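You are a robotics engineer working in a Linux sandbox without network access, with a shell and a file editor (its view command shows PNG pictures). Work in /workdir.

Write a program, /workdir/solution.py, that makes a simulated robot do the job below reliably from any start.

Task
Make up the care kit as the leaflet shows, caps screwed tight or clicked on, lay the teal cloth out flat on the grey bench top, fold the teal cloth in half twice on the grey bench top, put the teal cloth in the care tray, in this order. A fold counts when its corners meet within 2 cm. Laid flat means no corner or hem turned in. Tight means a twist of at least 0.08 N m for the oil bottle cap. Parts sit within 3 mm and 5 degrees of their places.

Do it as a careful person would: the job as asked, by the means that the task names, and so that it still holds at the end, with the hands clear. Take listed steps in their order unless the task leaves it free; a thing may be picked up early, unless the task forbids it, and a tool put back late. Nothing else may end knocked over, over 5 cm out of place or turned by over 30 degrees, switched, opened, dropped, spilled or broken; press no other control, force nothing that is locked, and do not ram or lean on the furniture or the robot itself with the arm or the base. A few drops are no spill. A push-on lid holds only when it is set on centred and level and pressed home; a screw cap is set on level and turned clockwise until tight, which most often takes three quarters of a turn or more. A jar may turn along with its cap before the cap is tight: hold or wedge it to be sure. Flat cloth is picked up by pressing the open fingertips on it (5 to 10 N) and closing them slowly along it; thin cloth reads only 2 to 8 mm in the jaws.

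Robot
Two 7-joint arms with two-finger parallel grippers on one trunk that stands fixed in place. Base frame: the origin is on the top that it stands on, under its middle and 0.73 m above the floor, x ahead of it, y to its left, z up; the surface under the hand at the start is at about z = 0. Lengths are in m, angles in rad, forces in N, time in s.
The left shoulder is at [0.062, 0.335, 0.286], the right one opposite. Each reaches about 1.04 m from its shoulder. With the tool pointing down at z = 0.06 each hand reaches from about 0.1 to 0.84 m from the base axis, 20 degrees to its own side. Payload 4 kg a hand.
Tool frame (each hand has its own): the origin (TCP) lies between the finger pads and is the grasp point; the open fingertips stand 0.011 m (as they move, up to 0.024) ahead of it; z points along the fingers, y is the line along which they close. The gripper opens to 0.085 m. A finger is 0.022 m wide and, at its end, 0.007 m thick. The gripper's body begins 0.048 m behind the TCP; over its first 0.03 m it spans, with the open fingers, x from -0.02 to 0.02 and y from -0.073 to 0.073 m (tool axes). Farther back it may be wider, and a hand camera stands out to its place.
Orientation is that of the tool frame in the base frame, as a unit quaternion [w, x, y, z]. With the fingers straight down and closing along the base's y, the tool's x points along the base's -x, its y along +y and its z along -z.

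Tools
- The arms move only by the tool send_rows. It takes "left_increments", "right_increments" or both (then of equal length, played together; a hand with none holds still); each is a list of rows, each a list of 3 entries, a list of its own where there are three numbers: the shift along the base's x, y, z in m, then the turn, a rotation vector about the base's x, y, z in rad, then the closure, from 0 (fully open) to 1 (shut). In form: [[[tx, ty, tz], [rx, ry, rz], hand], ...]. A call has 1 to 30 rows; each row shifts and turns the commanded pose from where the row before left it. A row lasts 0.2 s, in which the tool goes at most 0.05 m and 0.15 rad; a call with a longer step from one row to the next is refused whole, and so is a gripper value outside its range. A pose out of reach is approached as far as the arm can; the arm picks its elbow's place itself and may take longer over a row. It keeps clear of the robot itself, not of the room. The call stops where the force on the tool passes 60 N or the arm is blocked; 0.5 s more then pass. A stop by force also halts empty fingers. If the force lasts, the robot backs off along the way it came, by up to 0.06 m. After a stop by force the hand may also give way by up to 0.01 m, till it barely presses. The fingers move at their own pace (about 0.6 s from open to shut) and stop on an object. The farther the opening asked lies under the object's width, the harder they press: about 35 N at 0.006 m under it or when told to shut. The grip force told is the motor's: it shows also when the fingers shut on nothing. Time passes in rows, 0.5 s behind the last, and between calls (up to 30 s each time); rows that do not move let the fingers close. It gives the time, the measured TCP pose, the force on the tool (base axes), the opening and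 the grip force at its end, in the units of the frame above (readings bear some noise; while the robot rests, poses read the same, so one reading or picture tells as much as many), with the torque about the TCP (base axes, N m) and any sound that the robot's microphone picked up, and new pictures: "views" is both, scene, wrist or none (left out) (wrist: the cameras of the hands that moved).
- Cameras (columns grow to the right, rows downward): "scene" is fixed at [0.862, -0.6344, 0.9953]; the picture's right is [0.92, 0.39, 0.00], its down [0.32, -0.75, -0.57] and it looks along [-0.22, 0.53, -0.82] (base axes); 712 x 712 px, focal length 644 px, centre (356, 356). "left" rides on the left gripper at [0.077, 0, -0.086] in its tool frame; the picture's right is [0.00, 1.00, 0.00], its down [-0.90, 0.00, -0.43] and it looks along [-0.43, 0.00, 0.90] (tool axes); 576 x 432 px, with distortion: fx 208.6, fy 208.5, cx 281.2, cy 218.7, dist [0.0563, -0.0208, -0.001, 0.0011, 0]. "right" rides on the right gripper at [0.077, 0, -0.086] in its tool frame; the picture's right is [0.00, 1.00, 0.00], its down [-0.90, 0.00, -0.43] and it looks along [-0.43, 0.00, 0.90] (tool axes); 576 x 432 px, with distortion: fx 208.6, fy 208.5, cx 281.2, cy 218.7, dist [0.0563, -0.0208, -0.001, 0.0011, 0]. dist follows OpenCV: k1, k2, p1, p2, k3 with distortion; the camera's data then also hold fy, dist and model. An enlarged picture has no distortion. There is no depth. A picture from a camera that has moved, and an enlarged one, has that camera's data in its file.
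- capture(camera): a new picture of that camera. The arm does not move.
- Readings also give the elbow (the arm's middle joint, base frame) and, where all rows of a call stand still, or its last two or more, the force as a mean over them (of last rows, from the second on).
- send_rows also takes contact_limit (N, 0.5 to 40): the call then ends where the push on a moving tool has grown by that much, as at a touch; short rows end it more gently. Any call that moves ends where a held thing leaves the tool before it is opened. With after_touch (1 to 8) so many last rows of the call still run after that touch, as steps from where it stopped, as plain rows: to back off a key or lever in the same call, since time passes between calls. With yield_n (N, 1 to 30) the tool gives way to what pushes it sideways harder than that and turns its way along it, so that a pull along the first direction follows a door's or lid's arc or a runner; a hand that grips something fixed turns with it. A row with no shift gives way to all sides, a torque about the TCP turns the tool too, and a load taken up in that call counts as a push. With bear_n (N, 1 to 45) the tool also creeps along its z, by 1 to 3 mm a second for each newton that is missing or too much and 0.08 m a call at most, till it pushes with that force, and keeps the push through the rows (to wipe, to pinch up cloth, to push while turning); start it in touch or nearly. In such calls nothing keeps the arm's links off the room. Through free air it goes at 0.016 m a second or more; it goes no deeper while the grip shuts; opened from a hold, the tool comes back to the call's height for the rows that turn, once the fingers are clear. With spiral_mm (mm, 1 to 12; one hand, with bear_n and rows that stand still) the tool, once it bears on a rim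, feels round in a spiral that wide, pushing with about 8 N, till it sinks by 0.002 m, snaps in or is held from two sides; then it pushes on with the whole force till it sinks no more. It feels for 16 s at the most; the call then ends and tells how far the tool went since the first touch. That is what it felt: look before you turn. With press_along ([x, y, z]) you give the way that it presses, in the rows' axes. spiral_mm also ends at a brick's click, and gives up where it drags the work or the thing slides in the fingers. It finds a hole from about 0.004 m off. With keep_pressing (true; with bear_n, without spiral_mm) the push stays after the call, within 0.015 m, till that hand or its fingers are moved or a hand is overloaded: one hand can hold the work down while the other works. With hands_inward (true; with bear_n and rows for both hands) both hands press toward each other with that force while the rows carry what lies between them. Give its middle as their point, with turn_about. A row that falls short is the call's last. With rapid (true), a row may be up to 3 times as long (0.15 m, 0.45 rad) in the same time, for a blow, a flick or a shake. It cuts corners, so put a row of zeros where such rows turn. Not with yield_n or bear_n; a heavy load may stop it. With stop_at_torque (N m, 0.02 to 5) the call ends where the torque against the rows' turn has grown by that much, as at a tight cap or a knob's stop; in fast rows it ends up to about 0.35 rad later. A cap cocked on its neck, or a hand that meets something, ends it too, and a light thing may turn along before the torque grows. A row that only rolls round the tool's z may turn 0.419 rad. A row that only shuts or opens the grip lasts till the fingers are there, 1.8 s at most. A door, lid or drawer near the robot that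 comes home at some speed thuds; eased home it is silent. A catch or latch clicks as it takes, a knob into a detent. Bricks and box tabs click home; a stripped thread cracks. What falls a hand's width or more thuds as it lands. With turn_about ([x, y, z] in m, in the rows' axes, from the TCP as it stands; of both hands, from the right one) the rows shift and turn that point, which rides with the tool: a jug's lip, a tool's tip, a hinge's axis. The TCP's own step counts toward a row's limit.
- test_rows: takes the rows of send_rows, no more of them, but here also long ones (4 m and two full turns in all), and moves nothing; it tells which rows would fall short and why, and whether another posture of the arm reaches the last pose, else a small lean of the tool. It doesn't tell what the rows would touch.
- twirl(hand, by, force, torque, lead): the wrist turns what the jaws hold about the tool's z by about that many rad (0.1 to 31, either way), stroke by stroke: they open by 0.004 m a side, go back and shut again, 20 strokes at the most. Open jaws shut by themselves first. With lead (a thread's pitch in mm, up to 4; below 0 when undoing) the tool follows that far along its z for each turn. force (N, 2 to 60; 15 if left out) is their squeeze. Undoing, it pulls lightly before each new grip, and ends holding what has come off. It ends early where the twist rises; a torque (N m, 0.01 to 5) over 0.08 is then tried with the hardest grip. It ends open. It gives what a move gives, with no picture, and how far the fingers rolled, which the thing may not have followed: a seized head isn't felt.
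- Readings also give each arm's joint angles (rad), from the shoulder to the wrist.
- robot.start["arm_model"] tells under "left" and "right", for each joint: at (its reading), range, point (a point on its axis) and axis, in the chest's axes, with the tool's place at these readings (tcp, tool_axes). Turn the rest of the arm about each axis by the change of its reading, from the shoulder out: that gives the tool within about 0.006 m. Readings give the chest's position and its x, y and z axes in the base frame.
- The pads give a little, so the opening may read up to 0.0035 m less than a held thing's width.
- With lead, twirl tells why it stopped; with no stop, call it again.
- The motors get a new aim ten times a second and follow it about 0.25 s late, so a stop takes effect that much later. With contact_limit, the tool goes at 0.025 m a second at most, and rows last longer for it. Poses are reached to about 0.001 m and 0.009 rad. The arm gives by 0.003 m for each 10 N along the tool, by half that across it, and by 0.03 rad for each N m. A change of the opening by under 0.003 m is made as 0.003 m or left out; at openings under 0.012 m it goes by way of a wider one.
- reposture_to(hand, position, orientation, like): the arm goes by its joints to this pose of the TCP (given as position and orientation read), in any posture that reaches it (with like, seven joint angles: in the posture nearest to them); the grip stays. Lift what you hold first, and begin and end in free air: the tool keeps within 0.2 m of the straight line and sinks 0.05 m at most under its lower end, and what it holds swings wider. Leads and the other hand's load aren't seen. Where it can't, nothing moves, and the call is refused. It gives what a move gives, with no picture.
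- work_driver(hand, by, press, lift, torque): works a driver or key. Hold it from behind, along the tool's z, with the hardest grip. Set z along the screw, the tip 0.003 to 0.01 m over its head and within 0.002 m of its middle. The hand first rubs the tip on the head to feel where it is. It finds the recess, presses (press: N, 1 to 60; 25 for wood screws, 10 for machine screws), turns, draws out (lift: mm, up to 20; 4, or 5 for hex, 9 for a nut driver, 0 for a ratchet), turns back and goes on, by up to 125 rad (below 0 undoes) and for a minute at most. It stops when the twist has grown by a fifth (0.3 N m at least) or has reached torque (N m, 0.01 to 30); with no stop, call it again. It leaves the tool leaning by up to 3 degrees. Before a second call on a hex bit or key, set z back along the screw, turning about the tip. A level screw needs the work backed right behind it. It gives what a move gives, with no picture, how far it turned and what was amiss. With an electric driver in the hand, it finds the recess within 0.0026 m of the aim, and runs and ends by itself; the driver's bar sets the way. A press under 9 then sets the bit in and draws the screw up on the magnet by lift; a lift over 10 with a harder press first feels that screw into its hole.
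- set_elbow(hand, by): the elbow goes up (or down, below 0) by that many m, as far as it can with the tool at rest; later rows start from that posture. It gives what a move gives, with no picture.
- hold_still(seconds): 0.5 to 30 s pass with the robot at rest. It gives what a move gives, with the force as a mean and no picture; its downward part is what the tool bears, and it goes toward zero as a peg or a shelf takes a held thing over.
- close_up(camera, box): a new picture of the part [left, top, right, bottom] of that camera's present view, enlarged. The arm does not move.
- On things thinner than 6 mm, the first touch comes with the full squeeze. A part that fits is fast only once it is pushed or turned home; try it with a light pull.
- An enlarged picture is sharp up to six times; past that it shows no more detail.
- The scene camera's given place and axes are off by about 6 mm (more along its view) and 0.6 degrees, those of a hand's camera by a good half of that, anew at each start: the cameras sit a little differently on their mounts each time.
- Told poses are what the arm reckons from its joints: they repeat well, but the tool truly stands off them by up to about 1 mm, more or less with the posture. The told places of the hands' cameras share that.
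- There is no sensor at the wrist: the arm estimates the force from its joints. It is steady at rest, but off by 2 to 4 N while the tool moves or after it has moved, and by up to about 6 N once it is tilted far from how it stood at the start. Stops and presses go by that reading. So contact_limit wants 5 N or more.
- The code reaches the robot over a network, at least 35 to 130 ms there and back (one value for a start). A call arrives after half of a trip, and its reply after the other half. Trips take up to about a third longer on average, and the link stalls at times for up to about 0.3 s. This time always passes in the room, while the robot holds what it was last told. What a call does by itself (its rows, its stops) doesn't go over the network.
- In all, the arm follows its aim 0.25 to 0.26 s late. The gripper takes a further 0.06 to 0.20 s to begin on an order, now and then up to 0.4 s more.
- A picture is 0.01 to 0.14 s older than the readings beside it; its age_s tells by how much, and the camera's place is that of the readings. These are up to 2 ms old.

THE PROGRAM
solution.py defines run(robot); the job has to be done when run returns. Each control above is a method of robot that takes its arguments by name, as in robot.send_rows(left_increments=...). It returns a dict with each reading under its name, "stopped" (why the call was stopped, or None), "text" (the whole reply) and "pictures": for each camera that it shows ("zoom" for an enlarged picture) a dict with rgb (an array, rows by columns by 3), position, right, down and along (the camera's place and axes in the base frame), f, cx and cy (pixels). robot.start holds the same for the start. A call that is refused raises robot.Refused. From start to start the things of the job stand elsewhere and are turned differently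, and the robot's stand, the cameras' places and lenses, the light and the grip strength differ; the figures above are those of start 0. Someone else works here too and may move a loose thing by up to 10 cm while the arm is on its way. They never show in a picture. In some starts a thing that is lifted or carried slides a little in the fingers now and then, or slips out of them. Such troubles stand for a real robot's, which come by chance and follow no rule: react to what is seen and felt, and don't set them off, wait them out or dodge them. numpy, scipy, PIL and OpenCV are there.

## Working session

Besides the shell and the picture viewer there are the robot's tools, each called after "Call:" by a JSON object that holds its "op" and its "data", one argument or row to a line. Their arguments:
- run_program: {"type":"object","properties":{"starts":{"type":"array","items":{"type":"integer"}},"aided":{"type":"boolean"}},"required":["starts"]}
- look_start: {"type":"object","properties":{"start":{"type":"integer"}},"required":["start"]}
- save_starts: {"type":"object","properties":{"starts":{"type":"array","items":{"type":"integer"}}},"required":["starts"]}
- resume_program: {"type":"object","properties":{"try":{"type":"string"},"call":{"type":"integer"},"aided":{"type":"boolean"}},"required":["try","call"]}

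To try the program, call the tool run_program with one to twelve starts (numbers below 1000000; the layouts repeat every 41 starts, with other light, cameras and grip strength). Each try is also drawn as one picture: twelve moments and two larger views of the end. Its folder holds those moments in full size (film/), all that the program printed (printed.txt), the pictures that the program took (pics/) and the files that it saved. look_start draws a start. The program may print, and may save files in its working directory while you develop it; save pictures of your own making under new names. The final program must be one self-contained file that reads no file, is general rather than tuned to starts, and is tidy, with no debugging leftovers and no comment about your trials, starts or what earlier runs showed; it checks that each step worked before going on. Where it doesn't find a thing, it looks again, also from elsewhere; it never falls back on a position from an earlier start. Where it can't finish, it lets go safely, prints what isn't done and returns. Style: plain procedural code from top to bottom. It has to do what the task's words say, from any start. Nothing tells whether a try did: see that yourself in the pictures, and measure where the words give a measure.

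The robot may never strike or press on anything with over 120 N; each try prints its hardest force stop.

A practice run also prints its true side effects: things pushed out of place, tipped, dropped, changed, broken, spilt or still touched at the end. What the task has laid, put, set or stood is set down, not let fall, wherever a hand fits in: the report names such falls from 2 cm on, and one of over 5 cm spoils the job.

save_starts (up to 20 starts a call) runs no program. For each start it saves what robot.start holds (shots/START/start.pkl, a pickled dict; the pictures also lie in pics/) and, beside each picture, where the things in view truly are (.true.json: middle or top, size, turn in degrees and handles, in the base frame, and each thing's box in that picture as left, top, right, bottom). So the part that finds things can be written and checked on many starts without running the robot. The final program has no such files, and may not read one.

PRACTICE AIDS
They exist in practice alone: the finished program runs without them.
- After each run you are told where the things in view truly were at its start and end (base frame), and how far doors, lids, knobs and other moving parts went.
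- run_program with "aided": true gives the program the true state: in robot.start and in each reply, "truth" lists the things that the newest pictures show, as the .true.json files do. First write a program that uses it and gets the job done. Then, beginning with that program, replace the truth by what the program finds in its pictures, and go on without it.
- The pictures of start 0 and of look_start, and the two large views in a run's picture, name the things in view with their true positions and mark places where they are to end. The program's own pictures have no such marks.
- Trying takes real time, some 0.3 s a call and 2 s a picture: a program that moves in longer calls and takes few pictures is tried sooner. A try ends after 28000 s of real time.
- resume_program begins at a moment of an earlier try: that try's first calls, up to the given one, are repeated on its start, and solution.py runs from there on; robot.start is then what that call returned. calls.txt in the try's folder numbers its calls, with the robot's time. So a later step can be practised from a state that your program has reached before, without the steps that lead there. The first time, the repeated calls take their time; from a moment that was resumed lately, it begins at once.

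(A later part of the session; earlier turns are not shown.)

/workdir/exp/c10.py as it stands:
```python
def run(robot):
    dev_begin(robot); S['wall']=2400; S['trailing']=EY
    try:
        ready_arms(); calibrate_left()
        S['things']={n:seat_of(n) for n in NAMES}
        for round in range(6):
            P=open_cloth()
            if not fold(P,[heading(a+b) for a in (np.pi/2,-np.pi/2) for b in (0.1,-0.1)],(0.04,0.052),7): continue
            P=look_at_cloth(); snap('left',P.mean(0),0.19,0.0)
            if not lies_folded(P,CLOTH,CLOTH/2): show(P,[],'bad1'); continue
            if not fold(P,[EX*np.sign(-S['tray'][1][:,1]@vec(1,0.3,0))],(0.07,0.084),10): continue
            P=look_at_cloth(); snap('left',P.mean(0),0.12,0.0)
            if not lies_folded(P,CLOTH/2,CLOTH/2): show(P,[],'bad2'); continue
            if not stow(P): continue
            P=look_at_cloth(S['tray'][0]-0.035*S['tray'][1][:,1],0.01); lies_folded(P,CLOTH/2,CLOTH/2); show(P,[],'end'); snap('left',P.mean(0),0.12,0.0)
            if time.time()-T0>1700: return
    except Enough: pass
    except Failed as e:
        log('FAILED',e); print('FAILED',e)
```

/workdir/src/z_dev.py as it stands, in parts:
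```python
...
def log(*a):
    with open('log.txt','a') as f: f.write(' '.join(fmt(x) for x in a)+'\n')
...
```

Call:
{"op": "run_program", "data": {
  "starts": [0,1,2,4,6,7,8,9,10,12,13,15],
  "aided": true
}}

```text
start 0: the program ran to its end; ended at 655 s after 332 calls; force stops 0; side effects: none; picture: runs/029_start0/film.png
truly, at the start (base frame, m): care tray middle [0.551, 0.288, 0.015], turned 82.0 degrees; beeswax tin middle [0.685, 0.477, 0.028], turned -174.0 degrees; wood soap bottle middle [0.551, 0.453, 0.054], turned 161.0 degrees; worktop oil bottle middle [0.49, 0.464, 0.061], turned 92.0 degrees; oil bottle cap middle [0.442, 0.526, 0.015], turned -42.0 degrees; soap bottle cap middle [0.55, 0.516, 0.018], turned 160.0 degrees; beeswax tin lid middle [0.62, 0.582, 0.012], turned 62.0 degrees; teal cloth middle [0.516, -0.014, 0.019], its own corners [[0.54, -0.124, 0.001], [0.534, -0.014, 0.001], [0.412, 0.083, 0.011], [0.575, -0.045, 0.001]], 24% lying open; grey bench top top [0.34, 0.113, 0.0], turned 90.0 degrees; care tray top [0.586, 0.284, 0.006], turned 82.0 degrees; worktop care leaflet middle [0.26, 0.112, 0.133], turned 90.0 degrees; care goods board middle [0.573, 0.503, 0.004], turned 92.0 degrees; beige shorts middle [0.217, 0.555, 0.037], its own corners (two of the hem, then the upper outer ends) [[0.226, 0.606, 0.005], [0.107, 0.599, 0.005], [0.094, 0.49, 0.009], [0.244, 0.465, 0.007]], the middle of its top edge [0.139, 0.536, 0.005], 19% lying open; laser bracket middle [0.76, 0.723, 0.311], slid to -0.0 (shut 0.0, open 0.16); clothes tub middle [0.205, 0.561, 0.03], turned -180.0 degrees
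truly, at the end (base frame, m): care tray middle [0.551, 0.288, 0.015], turned 82.0 degrees; beeswax tin middle [0.685, 0.477, 0.028], turned -174.0 degrees; wood soap bottle middle [0.551, 0.453, 0.054], turned 161.0 degrees; worktop oil bottle middle [0.49, 0.464, 0.061], turned 92.0 degrees; oil bottle cap middle [0.442, 0.526, 0.015], turned -42.0 degrees; soap bottle cap middle [0.55, 0.516, 0.018], turned 160.0 degrees; beeswax tin lid middle [0.62, 0.582, 0.012], turned 62.0 degrees; teal cloth middle [0.587, 0.277, 0.013], its own corners [[0.573, 0.208, 0.007], [0.54, 0.202, 0.007], [0.503, 0.223, 0.014], [0.514, 0.215, 0.008]], 26% lying open; grey bench top top [0.34, 0.113, 0.0], turned 90.0 degrees; care tray top [0.586, 0.284, 0.006], turned 82.0 degrees; care goods board middle [0.573, 0.503, 0.004], turned 92.0 degrees; worktop care leaflet middle [0.26, 0.111, 0.133], turned 90.0 degrees
truly, parts that move: laser bracket slides from 0 (shut) to 160 (open) mm: -0 at the start, -0 to -0 on the way, -0 at the end; laser pole crank turns from 0 (shut) to 2880 (open) degrees: -0 at the start, -0 to -0 on the way, -0 at the end

start 1: the program ran to its end; ended at 515 s after 270 calls; force stops 0; side effects: none; picture: runs/029_start1/film.png
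truly, at the start (base frame, m): care tray middle [0.51, 0.302, 0.015], turned 3.0 degrees; beeswax tin middle [0.644, 0.518, 0.028], turned 90.0 degrees; wood soap bottle middle [0.543, 0.498, 0.054], turned 166.0 degrees; worktop oil bottle middle [0.402, 0.519, 0.05], turned -90.0 degrees; oil bottle cap middle [0.49, 0.476, 0.014], turned 15.0 degrees; soap bottle cap middle [0.587, 0.57, 0.018], turned -74.0 degrees; beeswax tin lid middle [0.566, 0.67, 0.007], turned 134.0 degrees; teal cloth middle [0.559, 0.095, 0.02], its own corners [[0.616, 0.002, 0.002], [0.604, 0.099, 0.007], [0.438, 0.151, 0.004], [0.611, 0.097, 0.008]], 17% lying open; grey bench top top [0.34, 0.162, 0.0], turned 90.0 degrees; care tray top [0.511, 0.267, 0.006], turned 3.0 degrees; worktop care leaflet middle [0.26, 0.162, 0.133], turned 90.0 degrees; beige shorts middle [0.217, 0.605, 0.037], its own corners (two of the hem, then the upper outer ends) [[0.226, 0.656, 0.005], [0.107, 0.649, 0.005], [0.094, 0.54, 0.009], [0.243, 0.515, 0.007]], the middle of its top edge [0.139, 0.586, 0.005], 19% lying open; care goods board middle [0.56, 0.55, 0.004], turned 90.0 degrees; clothes tub middle [0.204, 0.611, 0.03], turned 180.0 degrees
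truly, at the end (base frame, m): care tray middle [0.51, 0.302, 0.015], turned 3.0 degrees; beeswax tin middle [0.644, 0.518, 0.028], turned 90.0 degrees; wood soap bottle middle [0.543, 0.498, 0.054], turned 166.0 degrees; worktop oil bottle middle [0.402, 0.519, 0.05], turned -90.0 degrees; oil bottle cap middle [0.49, 0.476, 0.014], turned 15.0 degrees; soap bottle cap middle [0.587, 0.57, 0.018], turned -74.0 degrees; beeswax tin lid middle [0.566, 0.67, 0.007], turned 134.0 degrees; teal cloth middle [0.55, -0.001, 0.003], its own corners [[0.392, 0.046, 0.001], [0.688, 0.076, 0.001], [0.692, 0.087, 0.006], [0.401, 0.062, 0.001]], 50% lying open; grey bench top top [0.34, 0.162, 0.0], turned 90.0 degrees; care tray top [0.511, 0.267, 0.006], turned 3.0 degrees; worktop care leaflet middle [0.261, 0.16, 0.133], turned 90.0 degrees
truly, parts that move: laser bracket slides from 0 (shut) to 160 (open) mm: -0 at the start, -0 to -0 on the way, -0 at the end

start 2: the program ran to its end; ended at 576 s after 291 calls; force stops 0; side effects: none; picture: runs/029_start2/film.png
truly, at the start (base frame, m): care tray middle [0.533, 0.308, 0.015], turned 91.0 degrees; beeswax tin middle [0.644, 0.468, 0.028], turned 90.0 degrees; wood soap bottle middle [0.56, 0.464, 0.054], turned 90.0 degrees; worktop oil bottle middle [0.492, 0.455, 0.061], turned 135.0 degrees; oil bottle cap middle [0.495, 0.531, 0.017], turned 126.0 degrees; soap bottle cap middle [0.502, 0.611, 0.01], turned 169.0 degrees; beeswax tin lid middle [0.623, 0.58, 0.012], turned 44.0 degrees; teal cloth middle [0.571, 0.004, 0.021], its own corners [[0.606, -0.1, 0.001], [0.588, -0.012, 0.002], [0.482, 0.105, 0.001], [0.61, -0.014, 0.035]], 19% lying open; grey bench top top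 [0.34, 0.112, 0.0], turned 90.0 degrees; care tray top [0.568, 0.308, 0.006], turned 91.0 degrees; worktop care leaflet middle [0.26, 0.112, 0.133], turned 90.0 degrees; care goods board middle [0.56, 0.5, 0.004], turned 90.0 degrees; beige shorts middle [0.217, 0.555, 0.037], its own corners (two of the hem, then the upper outer ends) [[0.227, 0.606, 0.005], [0.107, 0.599, 0.005], [0.095, 0.49, 0.009], [0.244, 0.465, 0.007]], the middle of its top edge [0.14, 0.536, 0.005], 19% lying open; laser bracket middle [0.76, 0.723, 0.311], slid to -0.0 (shut 0.0, open 0.16); clothes tub middle [0.205, 0.561, 0.03], turned 180.0 degrees
truly, at the end (base frame, m): care tray middle [0.533, 0.308, 0.015], turned 91.0 degrees; beeswax tin middle [0.644, 0.468, 0.028], turned 90.0 degrees; wood soap bottle middle [0.56, 0.464, 0.054], turned 90.0 degrees; worktop oil bottle middle [0.492, 0.455, 0.061], turned 135.0 degrees; oil bottle cap middle [0.495, 0.531, 0.017], turned 126.0 degrees; soap bottle cap middle [0.502, 0.611, 0.01], turned 169.0 degrees; beeswax tin lid middle [0.623, 0.58, 0.012], turned 44.0 degrees; teal cloth middle [0.545, 0.004, 0.004], its own corners [[0.386, 0.049, 0.001], [0.396, 0.059, 0.001], [0.685, 0.087, 0.001], [0.681, 0.082, 0.001]], 48% lying open; grey bench top top [0.34, 0.112, 0.0], turned 90.0 degrees; care tray top [0.568, 0.308, 0.006], turned 91.0 degrees; worktop care leaflet middle [0.26, 0.112, 0.133], turned 90.0 degrees
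truly, parts that move: laser bracket slides from 0 (shut) to 160 (open) mm: -0 at the start, -0 to -0 on the way, -0 at the end; laser pole crank turns from 0 (shut) to 2880 (open) degrees: -0 at the start, -0 to -0 on the way, -0 at the end

start 4: the program ran to its end; ended at 624 s after 313 calls; force stops 0; side effects: none; picture: runs/029_start4/film.png
truly, at the start (base frame, m): care tray middle [0.547, 0.289, 0.015], turned 79.0 degrees; beeswax tin middle [0.676, 0.497, 0.028], turned 47.0 degrees; wood soap bottle middle [0.524, 0.48, 0.054], turned 148.0 degrees; worktop oil bottle middle [0.399, 0.486, 0.055], turned 165.0 degrees; oil bottle cap middle [0.444, 0.542, 0.017], turned 168.0 degrees; soap bottle cap middle [0.565, 0.589, 0.01], turned -107.0 degrees; beeswax tin lid middle [0.635, 0.621, 0.007], turned -82.0 degrees; teal cloth middle [0.454, 0.006, 0.018], its own corners [[0.498, -0.106, 0.006], [0.486, -0.003, 0.001], [0.355, 0.081, 0.009], [0.433, -0.05, 0.038]], 25% lying open; grey bench top top [0.34, 0.112, 0.0], turned 90.0 degrees; care tray top [0.581, 0.283, 0.006], turned 79.0 degrees; worktop care leaflet middle [0.26, 0.112, 0.133], turned 90.0 degrees; care goods board middle [0.556, 0.498, 0.004], turned 90.0 degrees; beige shorts middle [0.217, 0.555, 0.037], its own corners (two of the hem, then the upper outer ends) [[0.226, 0.606, 0.005], [0.106, 0.599, 0.005], [0.093, 0.49, 0.009], [0.243, 0.465, 0.007]], the middle of its top edge [0.139, 0.537, 0.005], 19% lying open; clothes tub middle [0.205, 0.56, 0.03], turned 180.0 degrees; laser bracket middle [0.76, 0.723, 0.311], slid to -0.0 (shut 0.0, open 0.16)
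truly, at the end (base frame, m): care tray middle [0.547, 0.289, 0.015], turned 79.0 degrees; beeswax tin middle [0.676, 0.497, 0.028], turned 47.0 degrees; wood soap bottle middle [0.524, 0.48, 0.054], turned 148.0 degrees; worktop oil bottle middle [0.399, 0.486, 0.055], turned 165.0 degrees; oil bottle cap middle [0.444, 0.542, 0.017], turned 168.0 degrees; soap bottle cap middle [0.565, 0.589, 0.01], turned -107.0 degrees; beeswax tin lid middle [0.635, 0.621, 0.007], turned -82.0 degrees; teal cloth middle [0.549, 0.0, 0.005], its own corners [[0.458, 0.058, 0.001], [0.49, 0.061, 0.001], [0.494, 0.076, 0.002], [0.474, 0.067, 0.004]], 27% lying open; grey bench top top [0.34, 0.112, 0.0], turned 90.0 degrees; care tray top [0.581, 0.283, 0.006], turned 79.0 degrees; worktop care leaflet middle [0.26, 0.112, 0.133], turned 90.0 degrees
truly, parts that move: laser bracket slides from 0 (shut) to 160 (open) mm: -0 at the start, -0 to -0 on the way, -0 at the end; laser pole crank turns from 0 (shut) to 2880 (open) degrees: -0 at the start, -0 to -0 on the way, -0 at the end; spares carton right bottom flap turns from 90 (shut) to 0 (open) degrees: -0 at the start, -0 to -0 on the way, -0 at the end; spares carton back bottom flap turns from 90 (shut) to 0 (open) degrees: 0 at the start, 0 to 0 on the way, 0 at the end; spares carton left wall turns from 90 (shut) to 0 (open) degrees: 2 at the start, 2 to 2 on the way, 2 at the end; spares carton front bottom flap turns from 90 (shut) to 0 (open) degrees: 0 at the start, 0 to 0 on the way, 0 at the end; spares carton left bottom flap turns from 90 (shut) to 0 (open) degrees: 0 at the start, 0 to 0 on the way, 0 at the end

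start 6: the program ran to its end; ended at 706 s after 350 calls; force stops 0; side effects: none; picture: runs/029_start6/film.png
truly, at the start (base frame, m): care tray middle [0.565, 0.266, 0.015], turned 81.0 degrees; beeswax tin middle [0.698, 0.479, 0.026], turned 78.0 degrees; wood soap bottle middle [0.566, 0.442, 0.054], turned -159.0 degrees; worktop oil bottle middle [0.401, 0.467, 0.054], turned -12.0 degrees; oil bottle cap middle [0.466, 0.534, 0.017], turned 45.0 degrees; soap bottle cap middle [0.526, 0.544, 0.018], turned -31.0 degrees; beeswax tin lid middle [0.633, 0.587, 0.011], turned 16.0 degrees; teal cloth middle [0.567, 0.026, 0.016], its own corners [[0.6, -0.09, 0.003], [0.59, 0.004, 0.001], [0.478, 0.131, 0.001], [0.566, -0.004, 0.04]], 21% lying open; grey bench top top [0.34, 0.113, 0.0], turned 90.0 degrees; care tray top [0.6, 0.26, 0.006], turned 81.0 degrees; worktop care leaflet middle [0.26, 0.112, 0.133], turned 90.0 degrees; care goods board middle [0.56, 0.5, 0.004], turned 90.0 degrees; beige shorts middle [0.216, 0.555, 0.037], its own corners (two of the hem, then the upper outer ends) [[0.226, 0.606, 0.005], [0.106, 0.599, 0.005], [0.093, 0.49, 0.009], [0.243, 0.465, 0.007]], the middle of its top edge [0.138, 0.537, 0.005], 19% lying open; clothes tub middle [0.204, 0.561, 0.03], turned 180.0 degrees; laser bracket middle [0.76, 0.723, 0.311], slid to -0.0 (shut 0.0, open 0.16)
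truly, at the end (base frame, m): care tray middle [0.565, 0.266, 0.015], turned 81.0 degrees; beeswax tin middle [0.698, 0.479, 0.026], turned 78.0 degrees; wood soap bottle middle [0.566, 0.442, 0.054], turned -159.0 degrees; worktop oil bottle middle [0.401, 0.467, 0.054], turned -12.0 degrees; oil bottle cap middle [0.466, 0.534, 0.017], turned 45.0 degrees; soap bottle cap middle [0.526, 0.544, 0.018], turned -31.0 degrees; beeswax tin lid middle [0.633, 0.587, 0.011], turned 16.0 degrees; teal cloth middle [0.56, -0.014, 0.005], its own corners [[0.489, -0.076, 0.006], [0.514, -0.074, 0.007], [0.473, -0.067, 0.004], [0.488, -0.075, 0.006]], 26% lying open; grey bench top top [0.34, 0.113, 0.0], turned 90.0 degrees; care tray top [0.6, 0.26, 0.006], turned 81.0 degrees; worktop care leaflet middle [0.261, 0.1, 0.133], turned 91.0 degrees
truly, parts that move: laser bracket slides from 0 (shut) to 160 (open) mm: -0 at the start, -0 to -0 on the way, -0 at the end; laser pole crank turns from 0 (shut) to 2880 (open) degrees: -0 at the start, -0 to -0 on the way, -0 at the end

start 7: the program ran to its end; ended at 674 s after 336 calls; force stops 0; side effects: none; picture: runs/029_start7/film.png
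truly, at the start (base frame, m): care tray middle [0.522, 0.293, 0.015], turned 90.0 degrees; beeswax tin middle [0.696, 0.457, 0.026], turned -31.0 degrees; wood soap bottle middle [0.56, 0.464, 0.054], turned 90.0 degrees; worktop oil bottle middle [0.476, 0.464, 0.061], turned 90.0 degrees; oil bottle cap middle [0.476, 0.538, 0.017], turned 90.0 degrees; soap bottle cap middle [0.536, 0.602, 0.01], turned 90.0 degrees; beeswax tin lid middle [0.624, 0.617, 0.007], turned 33.0 degrees; teal cloth middle [0.499, 0.015, 0.018], its own corners [[0.541, -0.095, 0.001], [0.521, 0.005, 0.002], [0.387, 0.109, 0.001], [0.567, 0.026, 0.01]], 23% lying open; grey bench top top [0.34, 0.113, 0.0], turned 90.0 degrees; care tray top [0.557, 0.293, 0.006], turned 90.0 degrees; worktop care leaflet middle [0.26, 0.112, 0.133], turned 90.0 degrees; care goods board middle [0.56, 0.5, 0.004], turned 90.0 degrees; laser bracket middle [0.76, 0.723, 0.311], slid to -0.0 (shut 0.0, open 0.16); beige shorts middle [0.217, 0.555, 0.037], its own corners (two of the hem, then the upper outer ends) [[0.226, 0.606, 0.005], [0.107, 0.599, 0.005], [0.094, 0.49, 0.009], [0.244, 0.465, 0.007]], the middle of its top edge [0.139, 0.536, 0.005], 19% lying open; clothes tub middle [0.205, 0.561, 0.03], turned -180.0 degrees; blue quick clamp release tab middle [0.507, 0.941, 0.163], slid to -0.0 (shut 0.0, open 0.004)
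truly, at the end (base frame, m): care tray middle [0.522, 0.293, 0.015], turned 90.0 degrees; beeswax tin middle [0.696, 0.457, 0.026], turned -31.0 degrees; wood soap bottle middle [0.56, 0.464, 0.054], turned 90.0 degrees; worktop oil bottle middle [0.476, 0.464, 0.061], turned 90.0 degrees; oil bottle cap middle [0.476, 0.538, 0.017], turned 90.0 degrees; soap bottle cap middle [0.536, 0.602, 0.01], turned 90.0 degrees; beeswax tin lid middle [0.624, 0.617, 0.007], turned 33.0 degrees; teal cloth middle [0.57, 0.004, 0.007], its own corners [[0.491, -0.024, 0.001], [0.51, -0.034, 0.001], [0.485, -0.074, 0.001], [0.494, -0.057, 0.003]], 28% lying open; grey bench top top [0.34, 0.113, 0.0], turned 90.0 degrees; care tray top [0.557, 0.293, 0.006], turned 90.0 degrees; worktop care leaflet middle [0.26, 0.112, 0.133], turned 90.0 degrees
truly, parts that move: laser bracket slides from 0 (shut) to 160 (open) mm: -0 at the start, -0 to -0 on the way, -0 at the end; blue quick clamp release tab slides from 0 (shut) to 4 (open) mm: -0 at the start, -0 to -0 on the way, -0 at the end; laser pole crank turns from 0 (shut) to 2880 (open) degrees: -0 at the start, -0 to -0 on the way, -0 at the end

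start 8: the program ran to its end; ended at 619 s after 301 calls; force stops 0; side effects: none; picture: runs/029_start8/film.png
truly, at the start (base frame, m): care tray middle [0.539, 0.219, 0.015], turned 31.0 degrees; beeswax tin middle [0.681, 0.454, 0.028], turned -71.0 degrees; wood soap bottle middle [0.605, 0.364, 0.018], turned 179.0 degrees; worktop oil bottle middle [0.476, 0.464, 0.061], turned 90.0 degrees; oil bottle cap middle [0.464, 0.522, 0.017], turned 176.0 degrees; soap bottle cap middle [0.562, 0.613, 0.01], turned -135.0 degrees; beeswax tin lid middle [0.637, 0.571, 0.013], turned -73.0 degrees; teal cloth middle [0.568, 0.038, 0.03], its own corners [[0.606, -0.071, 0.001], [0.582, 0.052, 0.001], [0.492, 0.162, 0.007], [0.615, 0.039, 0.02]], 19% lying open; grey bench top top [0.34, 0.113, 0.0], turned 90.0 degrees; care tray top [0.557, 0.189, 0.006], turned 31.0 degrees; worktop care leaflet middle [0.26, 0.112, 0.133], turned 90.0 degrees; care goods board middle [0.56, 0.5, 0.004], turned 90.0 degrees; beige shorts middle [0.217, 0.555, 0.037], its own corners (two of the hem, then the upper outer ends) [[0.226, 0.606, 0.005], [0.107, 0.599, 0.005], [0.094, 0.49, 0.009], [0.244, 0.465, 0.007]], the middle of its top edge [0.139, 0.536, 0.005], 19% lying open; clothes tub middle [0.205, 0.561, 0.03], turned -180.0 degrees; laser bracket middle [0.76, 0.723, 0.311], slid to -0.0 (shut 0.0, open 0.16)
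truly, at the end (base frame, m): care tray middle [0.539, 0.219, 0.015], turned 31.0 degrees; beeswax tin middle [0.681, 0.454, 0.028], turned -71.0 degrees; wood soap bottle middle [0.605, 0.364, 0.018], turned 179.0 degrees; worktop oil bottle middle [0.476, 0.464, 0.061], turned 90.0 degrees; oil bottle cap middle [0.464, 0.522, 0.017], turned 176.0 degrees; soap bottle cap middle [0.562, 0.613, 0.01], turned -135.0 degrees; beeswax tin lid middle [0.637, 0.571, 0.013], turned -73.0 degrees; teal cloth middle [0.557, -0.113, 0.005], its own corners [[0.478, -0.064, 0.003], [0.499, -0.056, 0.02], [0.493, -0.04, 0.001], [0.476, -0.049, 0.001]], 26% lying open; grey bench top top [0.34, 0.113, 0.0], turned 90.0 degrees; care tray top [0.557, 0.189, 0.006], turned 31.0 degrees; worktop care leaflet middle [0.26, 0.112, 0.133], turned 90.0 degrees
truly, parts that move: laser bracket slides from 0 (shut) to 160 (open) mm: -0 at the start, -0 to -0 on the way, -0 at the end; laser pole crank turns from 0 (shut) to 2880 (open) degrees: -0 at the start, -0 to -0 on the way, -0 at the end; pilot drill battery release button slides from 0 (shut) to 4 (open) mm: -0 at the start, -0 to -0 on the way, -0 at the end

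start 9: the program ran to its end; ended at 572 s after 288 calls; force stops 0; side effects: none; picture: runs/029_start9/film.png
truly, at the start (base frame, m): care tray middle [0.555, 0.289, 0.015], turned 91.0 degrees; beeswax tin middle [0.591, 0.459, 0.028], turned 144.0 degrees; wood soap bottle middle [0.654, 0.535, 0.054], turned -179.0 degrees; worktop oil bottle middle [0.4, 0.446, 0.055], turned 111.0 degrees; oil bottle cap middle [0.515, 0.481, 0.017], turned -146.0 degrees; soap bottle cap middle [0.56, 0.538, 0.018], turned 90.0 degrees; beeswax tin lid middle [0.575, 0.616, 0.007], turned -131.0 degrees; teal cloth middle [0.511, 0.011, 0.019], its own corners [[0.533, -0.102, 0.001], [0.51, 0.001, 0.001], [0.423, 0.113, 0.001], [0.561, -0.009, 0.024]], 21% lying open; grey bench top top [0.34, 0.113, 0.0], turned 90.0 degrees; care tray top [0.59, 0.29, 0.006], turned 91.0 degrees; worktop care leaflet middle [0.26, 0.112, 0.133], turned 90.0 degrees; beige shorts middle [0.217, 0.555, 0.037], its own corners (two of the hem, then the upper outer ends) [[0.226, 0.606, 0.005], [0.106, 0.599, 0.005], [0.093, 0.49, 0.009], [0.243, 0.465, 0.007]], the middle of its top edge [0.138, 0.537, 0.005], 19% lying open; care goods board middle [0.56, 0.5, 0.004], turned 90.0 degrees; clothes tub middle [0.204, 0.561, 0.03], turned 180.0 degrees; laser bracket middle [0.76, 0.723, 0.311], slid to -0.0 (shut 0.0, open 0.16)
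truly, at the end (base frame, m): care tray middle [0.555, 0.289, 0.015], turned 91.0 degrees; beeswax tin middle [0.591, 0.459, 0.028], turned 144.0 degrees; wood soap bottle middle [0.654, 0.535, 0.054], turned -179.0 degrees; worktop oil bottle middle [0.4, 0.446, 0.055], turned 111.0 degrees; oil bottle cap middle [0.515, 0.481, 0.017], turned -146.0 degrees; soap bottle cap middle [0.56, 0.538, 0.018], turned 90.0 degrees; beeswax tin lid middle [0.575, 0.616, 0.007], turned -131.0 degrees; teal cloth middle [0.503, -0.021, 0.01], its own corners [[0.432, -0.136, 0.001], [0.428, -0.116, 0.002], [0.548, -0.029, 0.001], [0.547, -0.037, 0.011]], 30% lying open; grey bench top top [0.34, 0.113, 0.0], turned 90.0 degrees; care tray top [0.59, 0.29, 0.006], turned 91.0 degrees; worktop care leaflet middle [0.26, 0.111, 0.133], turned 90.0 degrees
truly, parts that move: laser bracket slides from 0 (shut) to 160 (open) mm: -0 at the start, -0 to -0 on the way, -0 at the end; laser pole crank turns from 0 (shut) to 2880 (open) degrees: -0 at the start, -0 to -0 on the way, -0 at the end; pilot drill battery release button slides from 0 (shut) to 4 (open) mm: -0 at the start, -0 to -0 on the way, -0 at the end

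start 10: the program ran to its end; ended at 533 s after 260 calls; force stops 0; side effects: none; picture: runs/029_start10/film.png
truly, at the start (base frame, m): care tray middle [0.54, 0.288, 0.015], turned 63.0 degrees; beeswax tin middle [0.671, 0.487, 0.028], turned 104.0 degrees; wood soap bottle middle [0.547, 0.495, 0.054], turned 35.0 degrees; worktop oil bottle middle [0.401, 0.506, 0.052], turned -91.0 degrees; oil bottle cap middle [0.429, 0.596, 0.014], turned -126.0 degrees; soap bottle cap middle [0.585, 0.589, 0.018], turned -153.0 degrees; beeswax tin lid middle [0.615, 0.667, 0.007], turned 3.0 degrees; teal cloth middle [0.499, 0.055, 0.018], its own corners [[0.555, -0.057, 0.005], [0.519, 0.048, 0.001], [0.397, 0.102, 0.001], [0.512, 0.039, 0.048]], 20% lying open; grey bench top top [0.34, 0.163, 0.0], turned 90.0 degrees; care tray top [0.571, 0.272, 0.006], turned 63.0 degrees; worktop care leaflet middle [0.26, 0.162, 0.133], turned 90.0 degrees; care goods board middle [0.559, 0.545, 0.004], turned 86.0 degrees; laser bracket middle [0.76, 0.773, 0.311], slid to -0.0 (shut 0.0, open 0.16); beige shorts middle [0.216, 0.605, 0.037], its own corners (two of the hem, then the upper outer ends) [[0.226, 0.656, 0.005], [0.105, 0.649, 0.005], [0.093, 0.54, 0.009], [0.243, 0.515, 0.007]], the middle of its top edge [0.138, 0.587, 0.005], 19% lying open; clothes tub middle [0.204, 0.611, 0.03], turned 180.0 degrees
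truly, at the end (base frame, m): care tray middle [0.54, 0.288, 0.015], turned 63.0 degrees; beeswax tin middle [0.671, 0.487, 0.028], turned 104.0 degrees; wood soap bottle middle [0.547, 0.495, 0.054], turned 35.0 degrees; worktop oil bottle middle [0.401, 0.506, 0.052], turned -91.0 degrees; oil bottle cap middle [0.429, 0.596, 0.014], turned -126.0 degrees; soap bottle cap middle [0.585, 0.589, 0.018], turned -153.0 degrees; beeswax tin lid middle [0.615, 0.667, 0.007], turned 3.0 degrees; teal cloth middle [0.653, -0.072, 0.006], its own corners [[0.552, -0.158, 0.008], [0.705, 0.054, 0.018], [0.641, 0.063, 0.016], [0.546, -0.14, 0.001]], 33% lying open; grey bench top top [0.34, 0.163, 0.0], turned 90.0 degrees; care tray top [0.571, 0.272, 0.006], turned 63.0 degrees; worktop care leaflet middle [0.26, 0.162, 0.133], turned 90.0 degrees
truly, parts that move: laser bracket slides from 0 (shut) to 160 (open) mm: -0 at the start, -0 to -0 on the way, -0 at the end

start 12: the program ran to its end; ended at 495 s after 255 calls; force stops 0; side effects: none; picture: runs/029_start12/film.png
truly, at the start (base frame, m): care tray middle [0.516, 0.238, 0.015], turned -85.0 degrees; beeswax tin middle [0.689, 0.518, 0.026], turned 75.0 degrees; wood soap bottle middle [0.526, 0.443, 0.054], turned 168.0 degrees; worktop oil bottle middle [0.62, 0.442, 0.061], turned 21.0 degrees; oil bottle cap middle [0.456, 0.483, 0.017], turned 159.0 degrees; soap bottle cap middle [0.6, 0.614, 0.01], turned -81.0 degrees; beeswax tin lid middle [0.537, 0.541, 0.015], turned -49.0 degrees; teal cloth middle [0.502, -0.002, 0.02], its own corners [[0.537, -0.11, 0.001], [0.511, -0.012, 0.002], [0.402, 0.063, 0.001], [0.544, -0.01, 0.04]], 19% lying open; grey bench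 top top [0.34, 0.113, 0.0], turned 90.0 degrees; care tray top [0.481, 0.235, 0.006], turned -85.0 degrees; worktop care leaflet middle [0.26, 0.112, 0.133], turned 90.0 degrees; care goods board middle [0.552, 0.497, 0.004], turned 88.0 degrees; beige shorts middle [0.217, 0.555, 0.037], its own corners (two of the hem, then the upper outer ends) [[0.226, 0.606, 0.005], [0.107, 0.599, 0.005], [0.094, 0.49, 0.009], [0.244, 0.465, 0.007]], the middle of its top edge [0.139, 0.536, 0.005], 19% lying open; clothes tub middle [0.205, 0.561, 0.03], turned -180.0 degrees; laser bracket middle [0.76, 0.723, 0.311], slid to -0.0 (shut 0.0, open 0.16)
truly, at the end (base frame, m): care tray middle [0.516, 0.238, 0.015], turned -85.0 degrees; beeswax tin middle [0.689, 0.518, 0.026], turned 75.0 degrees; wood soap bottle middle [0.526, 0.443, 0.054], turned 168.0 degrees; worktop oil bottle middle [0.62, 0.442, 0.061], turned 21.0 degrees; oil bottle cap middle [0.456, 0.483, 0.017], turned 159.0 degrees; soap bottle cap middle [0.6, 0.614, 0.01], turned -81.0 degrees; beeswax tin lid middle [0.537, 0.541, 0.015], turned -49.0 degrees; teal cloth middle [0.453, -0.105, 0.01], its own corners [[0.39, -0.199, 0.004], [0.562, -0.143, 0.003], [0.401, 0.051, 0.002], [0.406, -0.209, 0.002]], 40% lying open; grey bench top top [0.34, 0.113, 0.0], turned 90.0 degrees; care tray top [0.481, 0.235, 0.006], turned -85.0 degrees; worktop care leaflet middle [0.263, 0.109, 0.133], turned 91.0 degrees
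truly, parts that move: laser bracket slides from 0 (shut) to 160 (open) mm: -0 at the start, -0 to -0 on the way, -0 at the end; laser pole crank turns from 0 (shut) to 2880 (open) degrees: -0 at the start, -0 to -0 on the way, -0 at the end

start 13: the program ran to its end; ended at 503 s after 235 calls; force stops 0; side effects: none; picture: runs/029_start13/film.png
truly, at the start (base frame, m): care tray middle [0.547, 0.239, 0.015], turned -6.0 degrees; beeswax tin middle [0.655, 0.446, 0.028], turned -129.0 degrees; wood soap bottle middle [0.538, 0.443, 0.054], turned -13.0 degrees; worktop oil bottle middle [0.475, 0.48, 0.061], turned 153.0 degrees; oil bottle cap middle [0.467, 0.572, 0.014], turned -67.0 degrees; soap bottle cap middle [0.545, 0.548, 0.018], turned -145.0 degrees; beeswax tin lid middle [0.613, 0.582, 0.011], turned -4.0 degrees; teal cloth middle [0.588, 0.032, 0.022], its own corners [[0.641, -0.058, 0.001], [0.612, 0.039, 0.001], [0.487, 0.11, 0.001], [0.633, 0.023, 0.045]], 16% lying open; grey bench top top [0.34, 0.113, 0.0], turned 90.0 degrees; care tray top [0.543, 0.204, 0.006], turned -6.0 degrees; worktop care leaflet middle [0.26, 0.112, 0.133], turned 90.0 degrees; care goods board middle [0.56, 0.5, 0.004], turned 90.0 degrees; laser bracket middle [0.76, 0.723, 0.311], slid to -0.0 (shut 0.0, open 0.16); beige shorts middle [0.217, 0.555, 0.037], its own corners (two of the hem, then the upper outer ends) [[0.226, 0.606, 0.005], [0.107, 0.599, 0.005], [0.094, 0.49, 0.009], [0.244, 0.465, 0.007]], the middle of its top edge [0.139, 0.536, 0.005], 19% lying open; clothes tub middle [0.205, 0.561, 0.03], turned -180.0 degrees
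truly, at the end (base frame, m): care tray middle [0.547, 0.239, 0.015], turned -6.0 degrees; beeswax tin middle [0.655, 0.446, 0.028], turned -129.0 degrees; wood soap bottle middle [0.538, 0.443, 0.054], turned -13.0 degrees; worktop oil bottle middle [0.475, 0.48, 0.061], turned 153.0 degrees; oil bottle cap middle [0.467, 0.572, 0.014], turned -67.0 degrees; soap bottle cap middle [0.545, 0.548, 0.018], turned -145.0 degrees; beeswax tin lid middle [0.613, 0.582, 0.011], turned -4.0 degrees; teal cloth middle [0.506, -0.131, 0.007], its own corners [[0.551, -0.206, 0.001], [0.402, -0.26, 0.011], [0.389, -0.006, 0.001], [0.673, -0.036, 0.001]], 67% lying open; grey bench top top [0.34, 0.113, 0.0], turned 90.0 degrees; care tray top [0.543, 0.204, 0.006], turned -6.0 degrees; worktop care leaflet middle [0.256, 0.112, 0.133], turned 89.0 degrees
truly, parts that move: laser bracket slides from 0 (shut) to 160 (open) mm: -0 at the start, -0 to -0 on the way, -0 at the end; laser pole crank turns from 0 (shut) to 2880 (open) degrees: -0 at the start, -0 to -0 on the way, -0 at the end; blue quick clamp release tab slides from 0 (shut) to 4 (open) mm: -0 at the start, -0 to -0 on the way, -0 at the end

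start 15: the program ran to its end; ended at 390 s after 205 calls; force stops 0; side effects: none; picture: runs/029_start15/film.png
truly, at the start (base frame, m): care tray middle [0.549, 0.291, 0.015], turned 88.0 degrees; beeswax tin middle [0.691, 0.471, 0.027], turned 170.0 degrees; wood soap bottle middle [0.58, 0.463, 0.054], turned -163.0 degrees; worktop oil bottle middle [0.445, 0.472, 0.061], turned 38.0 degrees; oil bottle cap middle [0.427, 0.575, 0.013], turned -41.0 degrees; soap bottle cap middle [0.515, 0.52, 0.018], turned 13.0 degrees; beeswax tin lid middle [0.53, 0.595, 0.011], turned -76.0 degrees; teal cloth middle [0.508, 0.019, 0.016], its own corners [[0.546, -0.096, 0.004], [0.536, 0.005, 0.001], [0.411, 0.081, 0.001], [0.477, -0.018, 0.017]], 22% lying open; grey bench top top [0.34, 0.112, 0.0], turned 90.0 degrees; care tray top [0.584, 0.289, 0.006], turned 88.0 degrees; worktop care leaflet middle [0.26, 0.112, 0.133], turned 90.0 degrees; care goods board middle [0.559, 0.509, 0.004], turned 92.0 degrees; beige shorts middle [0.217, 0.555, 0.037], its own corners (two of the hem, then the upper outer ends) [[0.227, 0.606, 0.005], [0.107, 0.599, 0.005], [0.095, 0.49, 0.009], [0.244, 0.465, 0.007]], the middle of its top edge [0.14, 0.536, 0.005], 19% lying open; clothes tub middle [0.205, 0.561, 0.03], turned 180.0 degrees; laser bracket middle [0.76, 0.723, 0.311], slid to -0.0 (shut 0.0, open 0.16)
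truly, at the end (base frame, m): care tray middle [0.549, 0.29, 0.015], turned 88.0 degrees; beeswax tin middle [0.691, 0.471, 0.027], turned 170.0 degrees; wood soap bottle middle [0.58, 0.463, 0.054], turned -163.0 degrees; worktop oil bottle middle [0.445, 0.472, 0.061], turned 38.0 degrees; oil bottle cap middle [0.427, 0.575, 0.013], turned -41.0 degrees; soap bottle cap middle [0.515, 0.52, 0.018], turned 13.0 degrees; beeswax tin lid middle [0.53, 0.595, 0.011], turned -76.0 degrees; teal cloth middle [0.588, 0.288, 0.013], its own corners [[0.508, 0.36, 0.009], [0.52, 0.36, 0.008], [0.542, 0.356, 0.007], [0.511, 0.343, 0.007]], 24% lying open; grey bench top top [0.34, 0.112, 0.0], turned 90.0 degrees; care tray top [0.584, 0.289, 0.006], turned 88.0 degrees; care goods board middle [0.559, 0.509, 0.004], turned 92.0 degrees; worktop care leaflet middle [0.26, 0.112, 0.133], turned 90.0 degrees
truly, parts that move: laser bracket slides from 0 (shut) to 160 (open) mm: -0 at the start, -0 to -0 on the way, -0 at the end; laser pole crank turns from 0 (shut) to 2880 (open) degrees: -0 at the start, -0 to -0 on the way, -0 at the end
```

```bash
cd /workdir
cat > seq.py <<'E'
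import sys,glob,re
for d in sorted(glob.glob('/workdir/runs/%s_*'%sys.argv[1]),key=lambda d:int(d.split('start')[-1])):
    out=[]
    for l in open(d+'/log.txt'):
        if l.startswith('TRUTH'):
            w=l.split(); k=w[2]; A=re.search(r' A([\d.]+)',l).group(1)[1:] if re.search(r' A0',l) else '1.0'
            p=[int(float(x)) for x in re.search(r'pairs \[([^\]]*)\]',l).group(1).split(',')]
            if k in('fold','bad1') and float(A)<0.7: out.append('%s%s[%d,%d]'%(k,A,p[0],p[1]))
            elif k in('stow','bad2','end'): out.append('%s%s[%d]'%(k.upper(),A,p[-1]))
            else: out.append({'smoothed':'s','near':'N'}.get(k,k)+A)
        elif l.startswith('PUTDOWN'): out.append('LOST')
        elif l.startswith('GAPS') and re.search(r'GAPS \(([^)]*)\)',l) and min(map(float,re.search(r'GAPS \(([^)]*)\)',l).group(1).split()))<0.0006: out.append('miss')
        elif l.startswith('FAILED'): out.append(l.strip())
    print(d.split('start')[-1]+':',' '.join(out))
E
python3 seq.py 029
```

```text
0: ends.24 hem.47 miss hem.46 N.93 s.94 s.94 s.94 s.95 s.95 scr.95 N.96 s.98 s.98 fold.98 fold.50[9,9] BAD2.26[30] ends.26 scr.27 hem.48 N.91 scr.91 N.96 scr.96 N.94 s.96 s.96 s.96 s.96 s.96 s.96 fold.96 fold.49[11,19] STOW.26[35] END.25[72]
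1: one.17 ends.24 miss ends.28 hem.44 miss hem.44 scr.88 N.96 s.98 s.99 fold.99 fold.50[8,15] BAD2.28[40] ends.28 ends.25 LOST one.26 hem.45 hem.49 N.95 s.96 s.98 s.97 s.98 fold.98 bad1.50[13,18] scr.50
2: ends.18 hem.28 scr.40 hem.52 scr.81 N.95 s.96 s.98 s.99 fold.99 fold.49[2,9] BAD2.26[29] ends.26 hem.25 scr.35 scr.65 N.92 scr.92 N.95 s.96 s.97 s.97 s.97 fold.97 bad1.47[6,14] scr.47
4: ends.24 ends.22 hem.32 scr.67 N.87 scr.87 N.95 s.98 s.97 s.97 s.97 fold.97 fold.49[5,13] BAD2.27[47] ends.27 hem.44 scr.54 N.91 scr.91 N.93 scr.93 N.98 s.98 s.98 s.99 s.98 fold.98 fold.50[6,20] BAD2.27[40] ends.27
6: ends.19 ends.22 hem.61 N.93 s.95 s.95 s.95 s.96 s.95 s.96 scr.96 N.97 s.98 s.97 s.98 s.98 fold.98 LOST ends.28 hem.47 hem.52 N.94 scr.94 N.95 s.97 s.97 s.97 s.97 s.97 scr.97 N.95 s.98 s.97 s.97 s.97 fold.97 fold.50[8,17] BAD2.27[42] ends.27
7: ends.22 scr.31 scr.87 scr.92 N.95 s.98 s.97 s.98 s.97 s.97 fold.97 fold.50[7,21] BAD2.27[49] ends.27 hem.29 scr.72 N.88 scr.88 N.94 scr.94 N.92 scr.92 N.95 scr.95 N.95 scr.95 N.95 s.96 s.98 s.98 s.98 fold.98 fold.49[5,13] BAD2.28[50] ends.28
8: one.18 ends.31 scr.37 hem.42 miss hem.41 one.42 ends.38 scr.43 scr.51 N.89 hem.89 N.94 s.96 s.96 s.97 s.97 s.97 scr.97 N.94 s.98 hem.98 N.97 s.97 s.96 s.97 fold.97 fold.51[6,22] BAD2.26[31] ends.26
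9: ends.20 miss ends.20 hem.43 hem.33 one.42 ends.41 hem.58 N.91 scr.91 N.95 scr.95 N.95 s.97 s.97 s.98 s.98 fold.98 bad1.49[4,14] scr.49 N.99 s1.0 s1.0 s1.0 fold1.0 fold.50[11,16] BAD2.27[44] ends.27 hem.29
10: ends.19 scr.29 hem.37 scr.85 N.95 scr.95 N.97 s.98 s.98 s.98 s.99 s.99 scr.99 N.97 s.98 s.98 s.98 s.98 fold.98 fold.50[9,18] BAD2.27[42] ends.27 miss one.25 ends.25 scr.32
12: ends.18 scr.38 scr.56 N.90 scr.90 N.90 s.95 s.96 s.97 s.98 s.98 s.98 scr.98 N.93 s.97 s.98 s.98 fold.98 fold.49[10,11] BAD2.28[48] ends.28 hem.27 scr.38 hem.40
13: one.16 ends.28 scr.31 miss scr.31 miss scr.29 hem.57 N.87 s.92 s.95 s.96 s.96 s.97 fold.97 fold.50[9,13] BAD2.27[26] one.27 ends.25 scr.28 scr.47 scr.67
15: ends.21 hem.27 scr.34 scr.53 N.95 s.97 s.96 s.97 s.98 s.98 scr.98 N.96 s.97 s.99 s.99 fold.99 fold.50[2,3] STOW.26[21] END.24[34]
```

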